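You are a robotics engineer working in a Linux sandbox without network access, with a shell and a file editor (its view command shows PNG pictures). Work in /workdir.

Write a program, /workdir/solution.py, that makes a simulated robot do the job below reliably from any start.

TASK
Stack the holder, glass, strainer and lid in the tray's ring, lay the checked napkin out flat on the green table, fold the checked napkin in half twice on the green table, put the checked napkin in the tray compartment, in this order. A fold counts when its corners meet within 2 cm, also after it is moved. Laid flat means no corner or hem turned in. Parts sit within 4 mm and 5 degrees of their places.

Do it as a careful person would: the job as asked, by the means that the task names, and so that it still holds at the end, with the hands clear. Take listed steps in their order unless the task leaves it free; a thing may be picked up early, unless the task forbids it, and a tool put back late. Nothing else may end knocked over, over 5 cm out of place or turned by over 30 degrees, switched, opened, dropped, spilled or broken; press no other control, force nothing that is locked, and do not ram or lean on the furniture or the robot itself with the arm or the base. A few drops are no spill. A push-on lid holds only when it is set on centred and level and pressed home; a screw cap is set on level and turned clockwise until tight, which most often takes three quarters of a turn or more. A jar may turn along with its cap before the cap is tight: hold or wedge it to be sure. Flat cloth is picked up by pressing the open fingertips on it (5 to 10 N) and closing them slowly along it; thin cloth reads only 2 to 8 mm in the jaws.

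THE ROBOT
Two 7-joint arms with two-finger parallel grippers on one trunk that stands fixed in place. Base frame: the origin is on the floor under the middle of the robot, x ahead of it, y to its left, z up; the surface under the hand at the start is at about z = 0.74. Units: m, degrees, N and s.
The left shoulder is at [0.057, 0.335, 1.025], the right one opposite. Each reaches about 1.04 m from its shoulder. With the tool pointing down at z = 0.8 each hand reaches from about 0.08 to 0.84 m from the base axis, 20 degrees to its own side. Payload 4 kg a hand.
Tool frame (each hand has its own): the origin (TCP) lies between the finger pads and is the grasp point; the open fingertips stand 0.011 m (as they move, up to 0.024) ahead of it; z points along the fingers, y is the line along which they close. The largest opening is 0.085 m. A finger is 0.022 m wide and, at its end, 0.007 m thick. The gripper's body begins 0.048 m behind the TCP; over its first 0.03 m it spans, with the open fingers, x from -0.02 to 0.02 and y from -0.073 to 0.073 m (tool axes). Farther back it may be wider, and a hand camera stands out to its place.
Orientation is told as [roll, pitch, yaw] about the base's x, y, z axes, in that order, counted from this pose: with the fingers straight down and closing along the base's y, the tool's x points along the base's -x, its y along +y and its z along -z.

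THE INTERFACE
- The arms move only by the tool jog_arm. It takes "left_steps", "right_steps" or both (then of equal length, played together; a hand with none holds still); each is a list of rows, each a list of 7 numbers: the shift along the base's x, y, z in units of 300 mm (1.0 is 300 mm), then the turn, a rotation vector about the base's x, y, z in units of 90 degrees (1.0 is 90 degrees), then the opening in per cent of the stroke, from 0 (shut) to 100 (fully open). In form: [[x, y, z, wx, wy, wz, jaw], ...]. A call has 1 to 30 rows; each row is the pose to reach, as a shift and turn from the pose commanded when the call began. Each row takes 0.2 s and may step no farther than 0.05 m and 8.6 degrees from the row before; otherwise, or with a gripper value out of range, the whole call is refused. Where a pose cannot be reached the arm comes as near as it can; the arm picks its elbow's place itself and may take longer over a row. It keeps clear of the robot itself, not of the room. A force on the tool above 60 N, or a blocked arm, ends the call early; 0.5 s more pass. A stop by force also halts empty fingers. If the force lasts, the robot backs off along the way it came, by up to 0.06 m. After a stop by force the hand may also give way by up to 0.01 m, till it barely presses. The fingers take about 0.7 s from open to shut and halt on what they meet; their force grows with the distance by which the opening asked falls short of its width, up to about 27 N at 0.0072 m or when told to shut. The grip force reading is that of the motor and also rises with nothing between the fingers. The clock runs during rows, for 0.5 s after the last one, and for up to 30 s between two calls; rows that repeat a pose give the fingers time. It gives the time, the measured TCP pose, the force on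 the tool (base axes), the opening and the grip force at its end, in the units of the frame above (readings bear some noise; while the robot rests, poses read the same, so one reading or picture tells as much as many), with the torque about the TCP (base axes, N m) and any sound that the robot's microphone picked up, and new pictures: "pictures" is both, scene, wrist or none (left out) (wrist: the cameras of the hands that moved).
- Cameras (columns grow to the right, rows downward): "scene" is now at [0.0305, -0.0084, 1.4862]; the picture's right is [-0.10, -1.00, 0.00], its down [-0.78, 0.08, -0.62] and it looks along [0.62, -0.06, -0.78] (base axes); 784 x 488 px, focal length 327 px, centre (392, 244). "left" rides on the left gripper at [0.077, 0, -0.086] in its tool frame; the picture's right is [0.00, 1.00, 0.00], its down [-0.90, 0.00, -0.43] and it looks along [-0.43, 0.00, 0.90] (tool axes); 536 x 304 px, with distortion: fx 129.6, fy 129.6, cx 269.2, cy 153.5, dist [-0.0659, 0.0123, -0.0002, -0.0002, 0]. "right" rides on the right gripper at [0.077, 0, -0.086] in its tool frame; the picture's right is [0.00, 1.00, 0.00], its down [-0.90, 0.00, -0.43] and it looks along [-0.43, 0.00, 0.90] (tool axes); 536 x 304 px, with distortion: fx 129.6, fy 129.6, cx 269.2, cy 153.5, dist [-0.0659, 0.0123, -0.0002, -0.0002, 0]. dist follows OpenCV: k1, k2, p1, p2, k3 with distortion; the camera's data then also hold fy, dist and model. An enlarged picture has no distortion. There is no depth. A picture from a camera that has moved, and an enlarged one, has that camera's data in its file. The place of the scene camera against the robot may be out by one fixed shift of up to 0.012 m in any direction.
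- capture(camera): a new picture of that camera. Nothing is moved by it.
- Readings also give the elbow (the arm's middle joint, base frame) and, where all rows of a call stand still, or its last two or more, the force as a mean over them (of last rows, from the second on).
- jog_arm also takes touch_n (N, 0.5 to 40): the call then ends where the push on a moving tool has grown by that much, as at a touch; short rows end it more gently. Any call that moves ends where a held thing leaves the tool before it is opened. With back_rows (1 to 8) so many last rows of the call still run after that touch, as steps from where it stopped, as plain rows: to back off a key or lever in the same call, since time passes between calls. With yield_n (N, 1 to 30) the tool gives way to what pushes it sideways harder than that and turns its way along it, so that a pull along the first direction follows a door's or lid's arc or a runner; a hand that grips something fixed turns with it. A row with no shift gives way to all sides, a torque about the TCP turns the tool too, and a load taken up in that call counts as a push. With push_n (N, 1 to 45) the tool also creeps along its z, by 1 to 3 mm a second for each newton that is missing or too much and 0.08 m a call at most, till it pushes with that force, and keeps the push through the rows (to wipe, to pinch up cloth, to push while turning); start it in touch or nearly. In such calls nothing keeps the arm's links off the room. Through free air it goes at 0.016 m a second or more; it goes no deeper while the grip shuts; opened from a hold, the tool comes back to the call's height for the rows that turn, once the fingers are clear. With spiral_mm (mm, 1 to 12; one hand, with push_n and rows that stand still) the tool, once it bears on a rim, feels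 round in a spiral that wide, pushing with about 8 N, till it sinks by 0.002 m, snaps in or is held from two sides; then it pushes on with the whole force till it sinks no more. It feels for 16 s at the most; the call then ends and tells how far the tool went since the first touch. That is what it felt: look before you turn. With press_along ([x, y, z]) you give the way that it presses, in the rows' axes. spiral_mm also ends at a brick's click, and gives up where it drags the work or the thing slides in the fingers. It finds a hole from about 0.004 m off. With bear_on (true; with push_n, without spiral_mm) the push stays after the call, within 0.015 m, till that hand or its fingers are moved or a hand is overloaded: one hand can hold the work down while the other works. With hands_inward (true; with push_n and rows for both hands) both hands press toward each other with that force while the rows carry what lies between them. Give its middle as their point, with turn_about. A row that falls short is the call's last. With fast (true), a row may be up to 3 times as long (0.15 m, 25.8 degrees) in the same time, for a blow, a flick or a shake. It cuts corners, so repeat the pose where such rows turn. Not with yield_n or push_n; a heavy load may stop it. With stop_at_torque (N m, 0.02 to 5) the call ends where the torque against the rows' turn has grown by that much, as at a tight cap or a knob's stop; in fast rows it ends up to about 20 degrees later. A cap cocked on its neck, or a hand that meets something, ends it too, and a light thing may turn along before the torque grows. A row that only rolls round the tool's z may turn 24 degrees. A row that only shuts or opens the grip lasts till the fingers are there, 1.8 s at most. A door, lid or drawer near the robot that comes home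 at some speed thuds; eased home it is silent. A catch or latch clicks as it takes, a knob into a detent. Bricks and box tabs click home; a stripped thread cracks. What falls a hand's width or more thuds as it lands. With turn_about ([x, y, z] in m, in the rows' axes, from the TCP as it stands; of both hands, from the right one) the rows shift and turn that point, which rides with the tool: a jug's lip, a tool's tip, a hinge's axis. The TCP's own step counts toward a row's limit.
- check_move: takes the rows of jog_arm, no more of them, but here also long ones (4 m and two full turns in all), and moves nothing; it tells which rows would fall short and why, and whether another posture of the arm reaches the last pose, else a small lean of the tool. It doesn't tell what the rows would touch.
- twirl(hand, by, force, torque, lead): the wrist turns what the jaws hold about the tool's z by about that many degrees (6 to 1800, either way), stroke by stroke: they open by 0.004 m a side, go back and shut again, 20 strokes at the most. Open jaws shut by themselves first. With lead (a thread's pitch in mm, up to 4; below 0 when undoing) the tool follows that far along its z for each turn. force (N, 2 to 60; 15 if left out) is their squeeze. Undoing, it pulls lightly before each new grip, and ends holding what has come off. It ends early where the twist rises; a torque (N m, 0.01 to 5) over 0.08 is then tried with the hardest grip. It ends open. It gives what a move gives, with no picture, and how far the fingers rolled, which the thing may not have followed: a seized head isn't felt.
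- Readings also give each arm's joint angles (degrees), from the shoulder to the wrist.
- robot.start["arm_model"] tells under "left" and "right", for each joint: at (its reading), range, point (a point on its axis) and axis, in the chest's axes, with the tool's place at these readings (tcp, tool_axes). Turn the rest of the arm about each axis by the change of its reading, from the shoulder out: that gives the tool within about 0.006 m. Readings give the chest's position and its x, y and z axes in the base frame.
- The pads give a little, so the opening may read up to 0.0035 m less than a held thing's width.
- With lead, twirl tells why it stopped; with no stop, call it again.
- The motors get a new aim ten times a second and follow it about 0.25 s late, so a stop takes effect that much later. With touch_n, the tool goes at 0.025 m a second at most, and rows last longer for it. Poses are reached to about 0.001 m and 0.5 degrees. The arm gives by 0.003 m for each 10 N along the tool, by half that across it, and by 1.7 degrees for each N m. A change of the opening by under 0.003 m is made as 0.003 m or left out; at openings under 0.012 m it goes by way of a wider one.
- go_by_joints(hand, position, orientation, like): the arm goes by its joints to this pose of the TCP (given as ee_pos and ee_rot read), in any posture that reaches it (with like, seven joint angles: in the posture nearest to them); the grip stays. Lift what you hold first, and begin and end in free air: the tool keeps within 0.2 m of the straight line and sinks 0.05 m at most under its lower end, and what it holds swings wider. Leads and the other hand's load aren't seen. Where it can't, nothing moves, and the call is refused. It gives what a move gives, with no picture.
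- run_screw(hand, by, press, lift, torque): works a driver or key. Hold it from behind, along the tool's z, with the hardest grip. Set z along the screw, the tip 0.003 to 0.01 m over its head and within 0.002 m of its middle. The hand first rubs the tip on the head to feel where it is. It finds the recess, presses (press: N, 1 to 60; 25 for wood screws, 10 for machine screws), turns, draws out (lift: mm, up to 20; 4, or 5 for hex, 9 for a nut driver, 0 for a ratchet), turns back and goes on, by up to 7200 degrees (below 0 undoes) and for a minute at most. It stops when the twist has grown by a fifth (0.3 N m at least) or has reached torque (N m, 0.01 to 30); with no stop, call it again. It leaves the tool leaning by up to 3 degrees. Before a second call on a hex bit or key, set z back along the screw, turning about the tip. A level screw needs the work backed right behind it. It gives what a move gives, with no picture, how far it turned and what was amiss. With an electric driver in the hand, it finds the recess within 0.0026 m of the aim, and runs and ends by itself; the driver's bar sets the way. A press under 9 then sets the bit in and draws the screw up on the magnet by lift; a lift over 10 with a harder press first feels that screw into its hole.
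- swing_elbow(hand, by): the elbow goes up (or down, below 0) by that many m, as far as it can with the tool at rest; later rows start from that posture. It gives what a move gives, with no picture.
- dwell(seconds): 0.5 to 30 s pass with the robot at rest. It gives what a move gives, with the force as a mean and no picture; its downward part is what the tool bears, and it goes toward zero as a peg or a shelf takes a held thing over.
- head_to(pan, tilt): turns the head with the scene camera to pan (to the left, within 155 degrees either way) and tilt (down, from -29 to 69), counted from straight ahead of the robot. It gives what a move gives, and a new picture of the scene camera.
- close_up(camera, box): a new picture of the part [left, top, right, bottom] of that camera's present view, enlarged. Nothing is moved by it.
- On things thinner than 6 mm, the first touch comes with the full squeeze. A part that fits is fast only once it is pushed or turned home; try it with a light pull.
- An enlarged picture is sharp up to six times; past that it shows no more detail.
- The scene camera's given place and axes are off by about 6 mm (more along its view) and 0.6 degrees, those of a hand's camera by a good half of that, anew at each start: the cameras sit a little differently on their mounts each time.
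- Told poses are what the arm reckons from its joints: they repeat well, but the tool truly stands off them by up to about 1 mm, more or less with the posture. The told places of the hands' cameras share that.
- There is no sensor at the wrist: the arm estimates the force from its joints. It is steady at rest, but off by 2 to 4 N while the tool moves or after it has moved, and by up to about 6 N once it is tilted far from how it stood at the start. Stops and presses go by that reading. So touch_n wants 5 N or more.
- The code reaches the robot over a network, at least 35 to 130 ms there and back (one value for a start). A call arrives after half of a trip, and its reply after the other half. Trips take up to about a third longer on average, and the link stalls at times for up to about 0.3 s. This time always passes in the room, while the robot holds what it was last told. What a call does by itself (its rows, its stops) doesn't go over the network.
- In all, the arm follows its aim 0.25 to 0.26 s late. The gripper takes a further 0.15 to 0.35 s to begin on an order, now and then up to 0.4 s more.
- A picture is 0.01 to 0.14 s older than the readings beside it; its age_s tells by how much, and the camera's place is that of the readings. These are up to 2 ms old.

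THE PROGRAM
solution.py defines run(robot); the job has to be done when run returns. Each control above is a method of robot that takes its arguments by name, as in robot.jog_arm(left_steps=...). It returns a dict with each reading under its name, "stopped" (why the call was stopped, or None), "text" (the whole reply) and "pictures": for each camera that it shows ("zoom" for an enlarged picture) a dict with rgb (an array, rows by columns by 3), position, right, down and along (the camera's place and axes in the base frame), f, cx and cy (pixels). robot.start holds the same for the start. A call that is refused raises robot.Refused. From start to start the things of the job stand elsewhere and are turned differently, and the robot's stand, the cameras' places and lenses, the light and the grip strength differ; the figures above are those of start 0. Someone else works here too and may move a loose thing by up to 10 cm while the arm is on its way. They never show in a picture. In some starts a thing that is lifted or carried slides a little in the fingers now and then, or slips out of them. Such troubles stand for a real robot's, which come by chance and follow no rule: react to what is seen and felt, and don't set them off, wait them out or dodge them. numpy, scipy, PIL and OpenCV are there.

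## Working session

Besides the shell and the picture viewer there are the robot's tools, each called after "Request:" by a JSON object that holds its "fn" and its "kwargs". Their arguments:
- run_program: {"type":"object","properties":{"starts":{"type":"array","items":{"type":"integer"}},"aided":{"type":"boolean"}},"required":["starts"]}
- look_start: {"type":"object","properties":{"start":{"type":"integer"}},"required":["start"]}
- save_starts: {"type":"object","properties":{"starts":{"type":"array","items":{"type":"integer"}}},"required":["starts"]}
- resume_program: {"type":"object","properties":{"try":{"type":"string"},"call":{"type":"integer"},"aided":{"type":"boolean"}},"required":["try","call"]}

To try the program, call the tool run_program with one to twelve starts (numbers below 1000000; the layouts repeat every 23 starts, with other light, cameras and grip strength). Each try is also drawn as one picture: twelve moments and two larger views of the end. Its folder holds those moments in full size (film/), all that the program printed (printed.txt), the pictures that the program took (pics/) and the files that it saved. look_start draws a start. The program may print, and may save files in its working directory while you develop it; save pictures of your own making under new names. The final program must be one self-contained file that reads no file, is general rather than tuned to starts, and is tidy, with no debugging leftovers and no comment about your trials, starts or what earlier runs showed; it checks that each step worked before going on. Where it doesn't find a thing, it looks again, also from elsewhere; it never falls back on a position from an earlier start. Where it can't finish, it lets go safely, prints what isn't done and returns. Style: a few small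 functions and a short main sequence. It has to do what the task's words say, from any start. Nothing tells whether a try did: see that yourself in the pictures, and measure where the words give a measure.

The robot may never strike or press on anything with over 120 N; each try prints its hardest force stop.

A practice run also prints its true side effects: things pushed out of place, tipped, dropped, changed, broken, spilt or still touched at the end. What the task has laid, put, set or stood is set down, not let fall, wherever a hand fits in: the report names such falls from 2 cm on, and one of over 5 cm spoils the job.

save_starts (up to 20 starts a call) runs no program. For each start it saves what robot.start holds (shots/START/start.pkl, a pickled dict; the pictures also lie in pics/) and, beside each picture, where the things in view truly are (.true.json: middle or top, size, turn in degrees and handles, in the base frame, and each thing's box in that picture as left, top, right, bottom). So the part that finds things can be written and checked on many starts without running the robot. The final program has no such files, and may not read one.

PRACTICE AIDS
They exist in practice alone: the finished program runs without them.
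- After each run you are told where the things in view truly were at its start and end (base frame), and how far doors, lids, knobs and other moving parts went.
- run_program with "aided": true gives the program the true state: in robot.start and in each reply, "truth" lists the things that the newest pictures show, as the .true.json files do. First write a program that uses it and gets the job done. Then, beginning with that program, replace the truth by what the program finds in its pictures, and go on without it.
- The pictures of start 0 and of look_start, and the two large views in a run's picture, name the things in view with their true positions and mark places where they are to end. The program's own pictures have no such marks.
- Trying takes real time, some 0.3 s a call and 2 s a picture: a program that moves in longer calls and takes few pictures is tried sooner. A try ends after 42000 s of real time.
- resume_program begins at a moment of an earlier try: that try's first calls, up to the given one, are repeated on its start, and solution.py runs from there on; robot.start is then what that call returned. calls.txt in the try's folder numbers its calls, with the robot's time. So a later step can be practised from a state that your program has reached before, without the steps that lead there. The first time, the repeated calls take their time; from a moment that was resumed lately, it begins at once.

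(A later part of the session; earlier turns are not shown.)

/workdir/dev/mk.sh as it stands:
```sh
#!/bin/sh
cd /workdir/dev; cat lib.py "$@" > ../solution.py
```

```bash
cd /workdir/src; wc -l *.py; cat ALL; cat mk.sh; cat core.py
```

```text
   216 core.py
   111 dbg.py
    16 dd.py
   238 fold.py
    15 lg.py
    36 main.py
    43 mock.py
    13 n7.py
    12 n8.py
   128 napkin.py
   198 parts.py
   279 see.py
   290 stack.py
    17 t0.py
    15 t1.py
    10 t10.py
    10 t2.py
    33 t3.py
    19 t4.py
    20 t5.py
    12 t6.py
     7 t7.py
    33 t8.py
    13 t9.py
    37 x1.py
     9 x2.py
     8 x3.py
     7 x4.py
    12 x5.py
    20 x6.py
    12 x7.py
    15 x8.py
     3 xc.py
  1907 total
core.py see.py parts.py stack.py napkin.py fold.py main.py
#!/bin/sh
cd /workdir/src; cat "$@" > ../solution.py; python3 -c "import ast;ast.parse(open('/workdir/solution.py').read())"
from contextlib import suppress

import cv2
import numpy as np
from scipy.ndimage import gaussian_filter1d
from scipy.optimize import least_squares
from scipy.spatial.transform import Rotation

HANDS = ("left", "right")
UP = np.array([0.0, 0.0, 1.0])
TABLE = 0.74
STROKE = 0.085
SHOULDER = {"left": np.array([0.057, 0.335, 1.025]), "right": np.array([0.057, -0.335, 1.025])}
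FINGERS_DOWN = np.diag([-1.0, 1.0, -1.0])


class Trouble(Exception):
    """A step did not work out."""


class Slipped(Trouble):
    """What a hand held has left it."""


# ---------------------------------------------------------------- geometry

def norm(v):
    return np.linalg.norm(v, axis=-1)


def unit(v):
    v = np.asarray(v, float)
    return v / (norm(v)[..., None] + 1e-12)


def level(v):
    return np.asarray(v, float) * [1, 1, 0]


def heading(v):
    return np.degrees(np.arctan2(v[1], v[0]))


def towards(degrees):
    return np.array([np.cos(np.radians(degrees)), np.sin(np.radians(degrees)), 0.0])


def leftward(way):
    return np.cross(UP, way)


def turn(axis, degrees):
    return Rotation.from_rotvec(unit(axis) * np.radians(degrees)).as_matrix()


def angle(a, b):
    return np.degrees(np.arccos(np.clip(unit(a) @ unit(b), -1, 1)))


def tool(yaw, pitch=0.0):
    """Tool axes: fingers down, turned by yaw, leaning to the camera's side by pitch."""
    return turn(UP, yaw) @ FINGERS_DOWN @ turn([0, 1, 0], pitch)


def bearing(hand, point):
    return heading(point - SHOULDER[hand])


def wrap(degrees):
    return (degrees + 180) % 360 - 180


def align(a, b):
    """The smallest turn that takes direction a to direction b."""
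    return turn(np.cross(a, b), angle(a, b))


def yaw_of(axes):
    return heading(-(align(axes[:, 2], -UP) @ axes)[:, 0])


def twist(hand, position, axes):
    """About how far the last joint stands from the middle of its range."""
    return wrap(bearing(hand, position) - 180 - yaw_of(axes))


def stretch(hand, position, axes):
    """Distance from shoulder to wrist."""
    return norm(position - 0.3095 * axes[:, 2] - SHOULDER[hand])


def reachable(hand, position, axes):
    return 0.255 < stretch(hand, position, axes) < 0.712 and abs(twist(hand, position, axes)) < 150


def fingertips(width):
    """How far the fingertips stand ahead of the TCP at this opening."""
    return 0.0245 - 0.0135 * (width / STROKE) ** 2.2


TIP = fingertips(0)


def within_reach(hand, tip, axes, hinge=None):
    """These axes, leaning from or to the shoulder as far as it takes to get the shut fingertips to tip."""
    hinge = -leftward(level(tip - SHOULDER[hand])) if hinge is None else hinge
    for lean in sorted(range(-20, 56), key=abs):
        leaning = turn(hinge, lean) @ axes
        if 0.275 < stretch(hand, tip - TIP * leaning[:, 2], leaning) < 0.703:
            return leaning
    return axes


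def aloft(hand, point, axes, height):
    """The pose that has the fingertips at this height over point."""
    tip = level(point) + UP * height
    axes = within_reach(hand, tip, axes)
    return tip - TIP * axes[:, 2], axes


# ---------------------------------------------------------------- arms

class Arms:
    """Moves the hands along straight lines and keeps the newest readings."""

    def __init__(self, robot):
        self.robot = robot
        self.state = robot.start
        self.jaw = {h: min(100.0, 100 * self.width(h) / STROKE) for h in HANDS}

    def pose(self, hand):
        axes = Rotation.from_euler("xyz", self.state[hand + "_ee_rot"], degrees=True).as_matrix()
        return np.array(self.state[hand + "_ee_pos"], float), axes @ FINGERS_DOWN

    def width(self, hand):
        return self.state[hand + "_gripper_width"]

    def wait(self, seconds):
        self.state = self.robot.dwell(seconds=seconds)

    def rows(self, paths, step, swing):
        """Cuts paths of (position, axes, jaw) into rows; None keeps a value."""
        now = {h: (*self.pose(h), self.jaw[h]) for h in paths}
        rows = {h: [] for h in paths}
        for points in zip(*paths.values()):
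            goal = {h: [old if new is None else new for old, new in zip(now[h], (*p, None, None, None))]
                    for h, p in zip(paths, points)}
            spin = {h: Rotation.from_matrix(goal[h][1] @ now[h][1].T).as_rotvec() for h in paths}
            need = max(max(norm(goal[h][0] - now[h][0]) / step, np.degrees(norm(spin[h])) / swing) for h in paths)
            count = max(1, int(np.ceil(need - 1e-6)))
            for h in paths:
                (p, axes, jaw), (p1, _, jaw1) = now[h], goal[h]
                rows[h] += [(p + t * (p1 - p), Rotation.from_rotvec(t * spin[h]).as_matrix() @ axes, jaw + t * (jaw1 - jaw))
                            for t in np.arange(1, count + 1) / count]
            now = goal
        return rows

    def go(self, paths, step=0.045, swing=8.0, **options):
        """Plays the paths of one or both hands together; tells why it stopped early, if it did."""
        rows = self.rows(paths, step, swing)
        while any(rows.values()):
            steps = {}
            for h in rows:
                p0, axes0 = self.pose(h)
                steps[h] = np.array([[*(p - p0) / 0.3, *Rotation.from_matrix(axes @ axes0.T).as_rotvec() / (np.pi / 2),
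                                      np.clip(jaw, 0, 100)] for p, axes, jaw in rows[h][:30]])
            count = min(int(np.cumprod(norm(s[:, 3:6]) < 1.75).sum()) for s in steps.values())
            self.state = self.robot.jog_arm(**{h + "_steps": s[:count].tolist() for h, s in steps.items()}, **options)
            for h in rows:
                self.jaw[h] = rows[h][count - 1][2]
                rows[h] = rows[h][count:]
            if "left the tool" in (self.state["stopped"] or ""):
                raise Slipped("what the hand held has slipped out")
            if self.state["stopped"] or "out of reach" in self.state["text"]:
                return self.state["stopped"] or "out of reach"
        return None

    def move(self, hand, position=None, axes=None, jaw=None, **options):
        return self.go({hand: [(position, axes, jaw)]}, **options)

    def arrived(self, hand, position, axes):
        p, now = self.pose(hand)
        return norm(p - position) < 0.005 and Rotation.from_matrix(axes @ now.T).magnitude() < 0.05

    def route(self, hand, position, axes, jaw):
        """A straight path that turns the hand the way round that its last joint allows."""
        p0, axes0 = self.pose(hand)
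        joint = self.state[hand + "_joint angles"][6] * (1 if hand == "left" else -1)
        twist0 = joint + wrap(twist(hand, p0, axes0) - joint)
        spin = wrap(bearing(hand, position) - bearing(hand, p0)) - twist(hand, position, axes) + twist0
        lean0, lean1 = (Rotation.from_matrix(align(-UP, a[:, 2])).as_rotvec() for a in (axes0, axes))
        count = int(max(norm(position - p0) / 0.044, (abs(spin) + np.degrees(norm(lean1 - lean0))) / 7.9)) + 1
        return [(p0 + t * (position - p0),
                 Rotation.from_rotvec(lean0 + t * (lean1 - lean0)).as_matrix() @ tool(yaw_of(axes0) + t * spin), jaw)
                for t in np.arange(1, count + 1) / count]

    def travel(self, goals, jaw=None):
        """Takes hands through free air to their (position, axes)."""
        paths = {h: self.route(h, *goal, jaw) for h, goal in goals.items()}
        count = max(map(len, paths.values()))
        self.go({h: path + path[-1:] * (count - len(path)) for h, path in paths.items()})
        for hand, (position, axes) in goals.items():
            if not self.arrived(hand, position, axes):
                self.go({hand: self.route(hand, position, axes, jaw)})
            if not self.arrived(hand, position, axes):
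                self.change_posture(hand, position, axes)

    def change_posture(self, hand, position, axes):
        side = 1 if hand == "left" else -1
        like = [-side * bearing(hand, position), 35, 0, 80, 0, 65, side * twist(hand, position, axes)]
        orientation = Rotation.from_matrix(axes @ FINGERS_DOWN).as_euler("xyz", degrees=True)
        try:
            self.state = self.robot.go_by_joints(hand=hand, position=position.tolist(),
                                                 orientation=orientation.tolist(), like=[float(q) for q in like])
        except self.robot.Refused:
            raise Trouble(f"the {hand} hand cannot get where it is needed") from None
```

```bash
cd /workdir/src; cat fold.py; cat main.py
```

```text
# ---------------------------------------------------------------- handling the napkin

HOVER = 0.92
NEAR, FAR = (0, 1), (3, 2)
COMPARTMENT, COMPARTMENT_SIZE = np.array([-0.052, 0, 0]), np.array([0.22, 0.216, 1])
ONE_LAYER = ((42, 42, 34, 26, 26), (18, 0))
TWO_LAYERS = ((50, 50, 42, 34, 26, 26), (18, 0))
PACKET = ((50, 50, 42, 34, 26, 26), (18, 9, 0))


def touching(point, axes, jaw, height):
    """The pose that has the fingertips' lowest edge at this height over point."""
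    edge = fingertips(jaw / 100 * STROKE) * axes[:, 2] - 0.011 * np.clip(axes[2, 0] / 0.04, -1, 1) * axes[:, 0]
    edge -= 0.007 * np.clip(axes[2, 1] / 0.1, -1, 1) * axes[:, 1]
    return level(point) + UP * height - edge, axes, jaw


def abreast(points, pitches):
    """Holds (point, axes) for two hands that stand side by side and close across the line between them."""
    way = points[1] - points[0]
    return {h: (p, within_reach(h, p + 0.045 * UP, tool(heading(way) - 180, pitch), -leftward(way)))
            for h, p, pitch in zip(HANDS, points, pitches)}


class Folder:
    """Spreads, folds and puts away the napkin with both hands."""

    def __init__(self, arms, eyes, tray):
        self.arms, self.eyes, self.tray = arms, eyes, tray
        self.park = parked(tray)
        self.stand_back()
        self.front = table_front(eyes.look("scene"), tray)
        self.left = min(on_tray(tray, TRAY_SIZE * [i, j, 0] / 2)[1] for i in (-1, 1) for j in (-1, 1))
        self.middle = np.array([self.front + 0.21, self.left - 0.21, CLOTH])
        self.napkin = self.marks = self.pitches = None

    def tips(self, hand):
        position, axes = self.arms.pose(hand)
        return position + TIP * axes[:, 2]

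    def stand_back(self):
        """Takes both hands up and out of the scene camera's way."""
        arms = self.arms
        arms.go({h: [aloft(h, self.tips(h), arms.pose(h)[1], HOVER)] for h in HANDS if self.tips(h)[2] < HOVER - 0.01})
        if not all(arms.arrived(h, *self.park[h]) for h in HANDS):
            arms.travel(self.park)

    def look(self):
        """Finds the napkin; if need be in a wider view, and with the hands farther aside."""
        for aside in (0, 0.14):
            self.park = {h: (p + [0, side * aside, 0], axes) for side, (h, (p, axes)) in zip((1, -1), self.park.items())}
            self.stand_back()
            for half in (0.22, 0.34, 0.5):
                self.napkin = spot_napkin(self.eyes.look("scene", self.middle, half), self.middle[2])
                if self.napkin:
                    return self.napkin
        raise Trouble("the napkin is not to be seen")

    def hover(self, holds, jaw, height):
        """Brings the fingertips to this height over the holds."""
        if max(norm(level(self.tips(h) - point)) for h, (point, _) in holds.items()) > 0.08:
            self.arms.travel({h: aloft(h, *hold, HOVER) for h, hold in holds.items()}, jaw=jaw)
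        self.arms.go({h: [touching(*hold, jaw, height)] for h, hold in holds.items()})

    def press_on(self, holds, jaw, force):
        """Sets the fingertips on the cloth; gives the options that keep them pressed there, or None if it was moved."""
        self.hover(holds, jaw, 0.785)
        if not self.napkin.still_in(self.eyes.look("scene", self.napkin.centre, 0.22)):
            return None
        offset = max(0.0, *(self.arms.state[h + "_force"][2] for h in holds))
        self.arms.go({h: [touching(*hold, jaw, TABLE + 0.004)] for h, hold in holds.items()}, step=0.021)
        return dict(push_n=force + offset, press_along=[0, 0, -1])

    def drag(self, pair, depth, goal):
        """Presses shut fingertips on the cloth this deep inside two corners and slides them to goal(corners, k)."""
        for _ in range(3):
            corners = self.look().corners
            starts, ends = [inset(corners, k, depth) for k in pair], [goal(corners, k) for k in pair]
            yaw = np.clip(heading(starts[1] - starts[0]), -115, -65) - 180
            close = min(norm(starts[1] - starts[0]), norm(ends[1] - ends[0])) < 0.22
            holds = {}
            for h, a, b, pitch in zip(HANDS, starts, ends, (18, -12) if close else (6, -6)):
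                farthest = max(a, b, key=lambda p: norm(p - SHOULDER[h]))
                holds[h] = a, within_reach(h, farthest + 0.04 * UP, tool(yaw, pitch))
            pressing = self.press_on(holds, 0, 6)
            if pressing:
                self.arms.go({h: [()] * 3 for h in HANDS}, **pressing)
                self.arms.go({h: [(self.arms.pose(h)[0] + level(b - a),)] for h, a, b in zip(HANDS, starts, ends)},
                             step=0.015, **pressing)
                return

    def lay_flat(self):
        """Pulls the corners out into a square beside the tray. A push inward first rolls out what is tucked under."""
        deep, wide = SIDE + 0.015, SIDE + 0.004
        square = np.array([[0, 0, 0], [0, -wide, 0], [deep, -wide, 0], [deep, 0, 0]]) + [self.front + 0.025, self.left - 0.038, CLOTH]
        self.drag(NEAR, 0.02, lambda corners, k: inset(square, k, 0.02))
        for pair in (FAR, NEAR, FAR, NEAR, FAR):
            self.drag(pair, 0.045, lambda corners, k: inset(corners, k, 0.07))
            self.drag(pair, 0.02, lambda corners, k: inset(square, k, 0.02))
            if self.look().flat():
                self.marks = self.napkin.middle_mark(1), self.napkin.middle_mark(0)
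                return
        raise Trouble("the napkin does not lie flat")

    def pinch(self, points, pitches, stages, least, toward=np.zeros(3)):
        """Gathers a ridge of cloth in each hand; tells whether both are thick enough. The hands can follow one finger."""
        arms, holds = self.arms, abreast(points, pitches)
        self.pitches = pitches
        pressing = self.press_on(holds, stages[0][0], 8)
        if not pressing:
            return False
        for stage in stages:
            paths = {h: [] for h in HANDS}
            for h, (_, axes) in holds.items():
                tip = arms.pose(h)[0] + axes[:, 2] * fingertips(arms.jaw[h] / 100 * STROKE)
                for k, jaw in enumerate(stage):
                    # A row without a shift would wait for the fingers.
                    nudge = 0.001 * level(axes[:, 0]) * (k % 2 == 0 and jaw > 0)
                    follow = toward * (arms.jaw[h] - jaw) / 200 * STROKE
                    paths[h].append((tip + nudge + follow - axes[:, 2] * fingertips(jaw / 100 * STROKE), axes, jaw))
            arms.go(paths, **pressing)
        if min(arms.width(h) for h in HANDS) > least:
            return True
        self.let_go(np.zeros(3))
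        return False

    def swing(self, stations, pull=0.0):
        """Carries the held edge through stations of (middle, height, heading, left roll, right roll)."""
        half = (norm(level(self.tips("right") - self.tips("left"))) + pull) / 2
        while stations:
            paths = {h: [] for h in HANDS}
            for middle, height, way, *rolls in stations:
                for h, side, pitch, roll in zip(HANDS, (-1, 1), self.pitches, rolls):
                    axes = turn(towards(way), roll) @ tool(way - 180, pitch)
                    paths[h].append(aloft(h, middle + side * half * towards(way), axes, TABLE + height))
            if not self.arms.go(paths, step=0.035):
                return
            here = self.held_edge()[0]
            stations = stations[np.argmin([norm(level(middle) + UP * (TABLE + height) - here) for middle, height, *_ in stations]) + 1:]
        raise Trouble("the hands cannot carry the napkin all the way")

    def held_edge(self):
        left, right = self.tips("left"), self.tips("right")
        return (left + right) / 2, heading(right - left)

    def let_go(self, ahead):
        """Opens the fingers, keeping the one over the cloth where it is, and draws them off."""
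        steps = [(ahead * jaw / 200 * STROKE + 0.001 * k * UP, jaw) for k, jaw in enumerate((15, 30, 30, 30), 1)]
        steps.append((0.022 * ahead + 0.04 * UP, 30))
        self.arms.go({h: [(self.arms.pose(h)[0] + shift, None, jaw) for shift, jaw in steps] for h in HANDS})

    def sight(self, ends, mark, pitches, jaw):
        """Measures both ends of a fold line with the hands' cameras; None if the cloth does not end there."""
        way = unit(ends[1] - ends[0])
        self.hover(abreast([end - 0.035 * way for end in ends], pitches), jaw, 0.81)
        found = []
        for hand, end, inward in zip(HANDS, ends, (way, -way)):
            view = self.eyes.look(hand, end + 0.015 * inward, 0.05)
            found.append(cloth_edge(view, end + leftward(way) * way_to_mark(view, end, leftward(way), inward, mark), inward))
        return None if any(end is None for end in found) else found

    def take_across(self, ends, mark, insets, pitches, stages, least):
        """Pinches both ends of a fold line and lifts them until the two halves hang; tells whether that worked."""
        ends = self.sight(ends, mark, pitches, stages[0][0])
        if ends is None:
            return False
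        way = unit(ends[1] - ends[0])
        if not self.pinch((ends[0] + insets[0] * way, ends[1] - insets[1] * way), pitches, stages, least):
            return False
        middle, way = self.held_edge()
        self.swing([(middle, height, way, 0, 0) for height in (0.03, 0.175)], pull=0.003)
        return True

    def check_size(self, share, what):
        if abs(self.look().share / share - 1) > 0.12:
            raise Trouble(f"{what} has not come out even")

    def fold_once(self):
        """Lifts the middle line and lays the hanging halves down with the crease towards the tray.

        The half that comes to lie below is left a little longer, so that the next pinch takes both layers.
        """
        for _ in range(3):
            mark = self.marks[0] - 0.0015 / CHECK
            left, right = self.napkin.halfway(3, -mark), self.napkin.halfway(1, mark)
            if self.take_across(self.napkin.span(left, unit(right - left)), mark, (0.009, 0.018), (12, 15), ONE_LAYER, 0.0008):
                break
            self.lay_flat()
        else:
            raise Trouble("the fingers do not get hold of the napkin")
        middle, way = self.held_edge()
        end, ahead = np.array([self.front + 0.03 + SIDE / 2, min(self.left - 0.09, -0.13), TABLE]), towards(90)
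        self.swing([((middle + end - 0.19 * ahead) / 2, 0.175, way / 2, -20, -5),
                    (end - 0.19 * ahead, 0.175, 0, -35, -10), (end - 0.155 * ahead, 0.14, 0, -35, -12),
                    (end - 0.08 * ahead, 0.08, 0, -30, -20), (end, 0.012, 0, -25, -25)])
        self.let_go(ahead)
        self.check_size(1 / 2, "the first fold")

    def fold_again(self):
        """Lifts the middle of the folded strip and lays its halves down with the crease towards the robot."""
        for _ in range(3):
            napkin, mark = self.napkin, self.marks[1]
            ends = napkin.span(napkin.halfway(1, mark), -leftward(unit(napkin.corners[3] - napkin.corners[0])))
            if self.take_across(ends, mark, (-0.002, 0.0035), (14, -12), TWO_LAYERS, 0.0024):
                break
            self.look()
        else:
            raise Trouble("the fingers do not get hold of both layers of the napkin")
        end, ahead = np.array([max(0.485, self.front + 0.08), self.held_edge()[0][1], TABLE]), towards(180)
        self.swing([(end - back * ahead, height, -90, roll, roll)
                    for back, height, roll in ((0.19, 0.175, 0), (0.155, 0.14, 5), (0.08, 0.08, 15), (0, 0.014, 25))])
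        self.let_go(ahead)
        self.check_size(1 / 4, "the second fold")

    def put_away(self):
        """Scoops up the last crease and lays the hanging napkin into the compartment."""
        for _ in range(3):
            way = unit(self.napkin.corners[1] - self.napkin.corners[0])
            inward = leftward(way)
            left, right = self.napkin.span(self.napkin.span(self.napkin.centre, inward)[0] + 0.03 * inward, way)
            if self.pinch((left + 0.012 * way - 0.025 * inward, right - 0.008 * way - 0.025 * inward), (16, -10), PACKET, 0.0024, inward):
                break
            self.look()
        else:
            raise Trouble("the fingers do not get hold of the folded napkin")
        middle, way = self.held_edge()
        end, ahead = on_tray(self.tray, COMPARTMENT - [0.06, 0, 0]), -towards(self.tray[2])
        self.swing([(middle, 0.03, way, 0, 0), (middle + 0.08 * inward, 0.2, way, 0, 0)])
        self.swing([(end - back * ahead, height, self.tray[2] - 90, roll, roll) for back, height, roll in
                    ((0.12, 0.2, 0), (0.155, 0.18, 0), (0.14, 0.14, 5), (0.075, 0.085, 12), (0, 0.02, 20))])
        self.let_go(ahead)
        self.middle = on_tray(self.tray, COMPARTMENT + 0.012 * UP)
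        self.park["left"] = self.middle + [-0.05, 0.3, 0.22], tool(-255)
        corners = (self.look().corners - self.middle) @ turn(UP, self.tray[2])
        if (np.abs(corners) > COMPARTMENT_SIZE / 2).any() or abs(4 * self.napkin.share - 1) > 0.2:
            raise Trouble("the napkin does not lie folded in the compartment")


# ---------------------------------------------------------------- the job

def let_go_safely(arms):
    """Sets down whatever the hands hold and lifts them clear."""
    holding = [h for h in HANDS if arms.jaw[h] < 1 and arms.width(h) > 0.0008]
    with suppress(Slipped):
        arms.go({h: [(level(arms.pose(h)[0]) + UP * (TABLE + 0.03),)] for h in holding}, step=0.005, touch_n=6)
    arms.go({h: [(None, None, min(100, 100 * (arms.width(h) + 0.02) / STROKE))] for h in holding})
    arms.go({h: [(arms.pose(h)[0] + UP * max(0, 0.96 - arms.pose(h)[0][2]),)] for h in HANDS})


def steps(arms, eyes):
    """Does the job, pausing after each of its steps."""
    stacker = Stacker(arms, eyes, survey(arms, eyes))
    yield stacker.build()
    folder = Folder(arms, eyes, stacker.tray)
    yield folder.lay_flat()
    yield folder.fold_once()
    yield folder.fold_again()
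    yield folder.put_away()
    yield stacker.check()


def run(robot):
    arms = Arms(robot)
    left_to_do = ["the stack", "laying the napkin flat", "the first fold", "the second fold", "putting the napkin away",
                  "the last check of the stack"]
    try:
        for _ in steps(arms, Eyes(robot, arms)):
            left_to_do.pop(0)
        print("The job is done.")
    except (Trouble, robot.Refused) as trouble:
        print(f"Stopped: {trouble}. Not done: {', '.join(left_to_do)}.")
        let_go_safely(arms)
```

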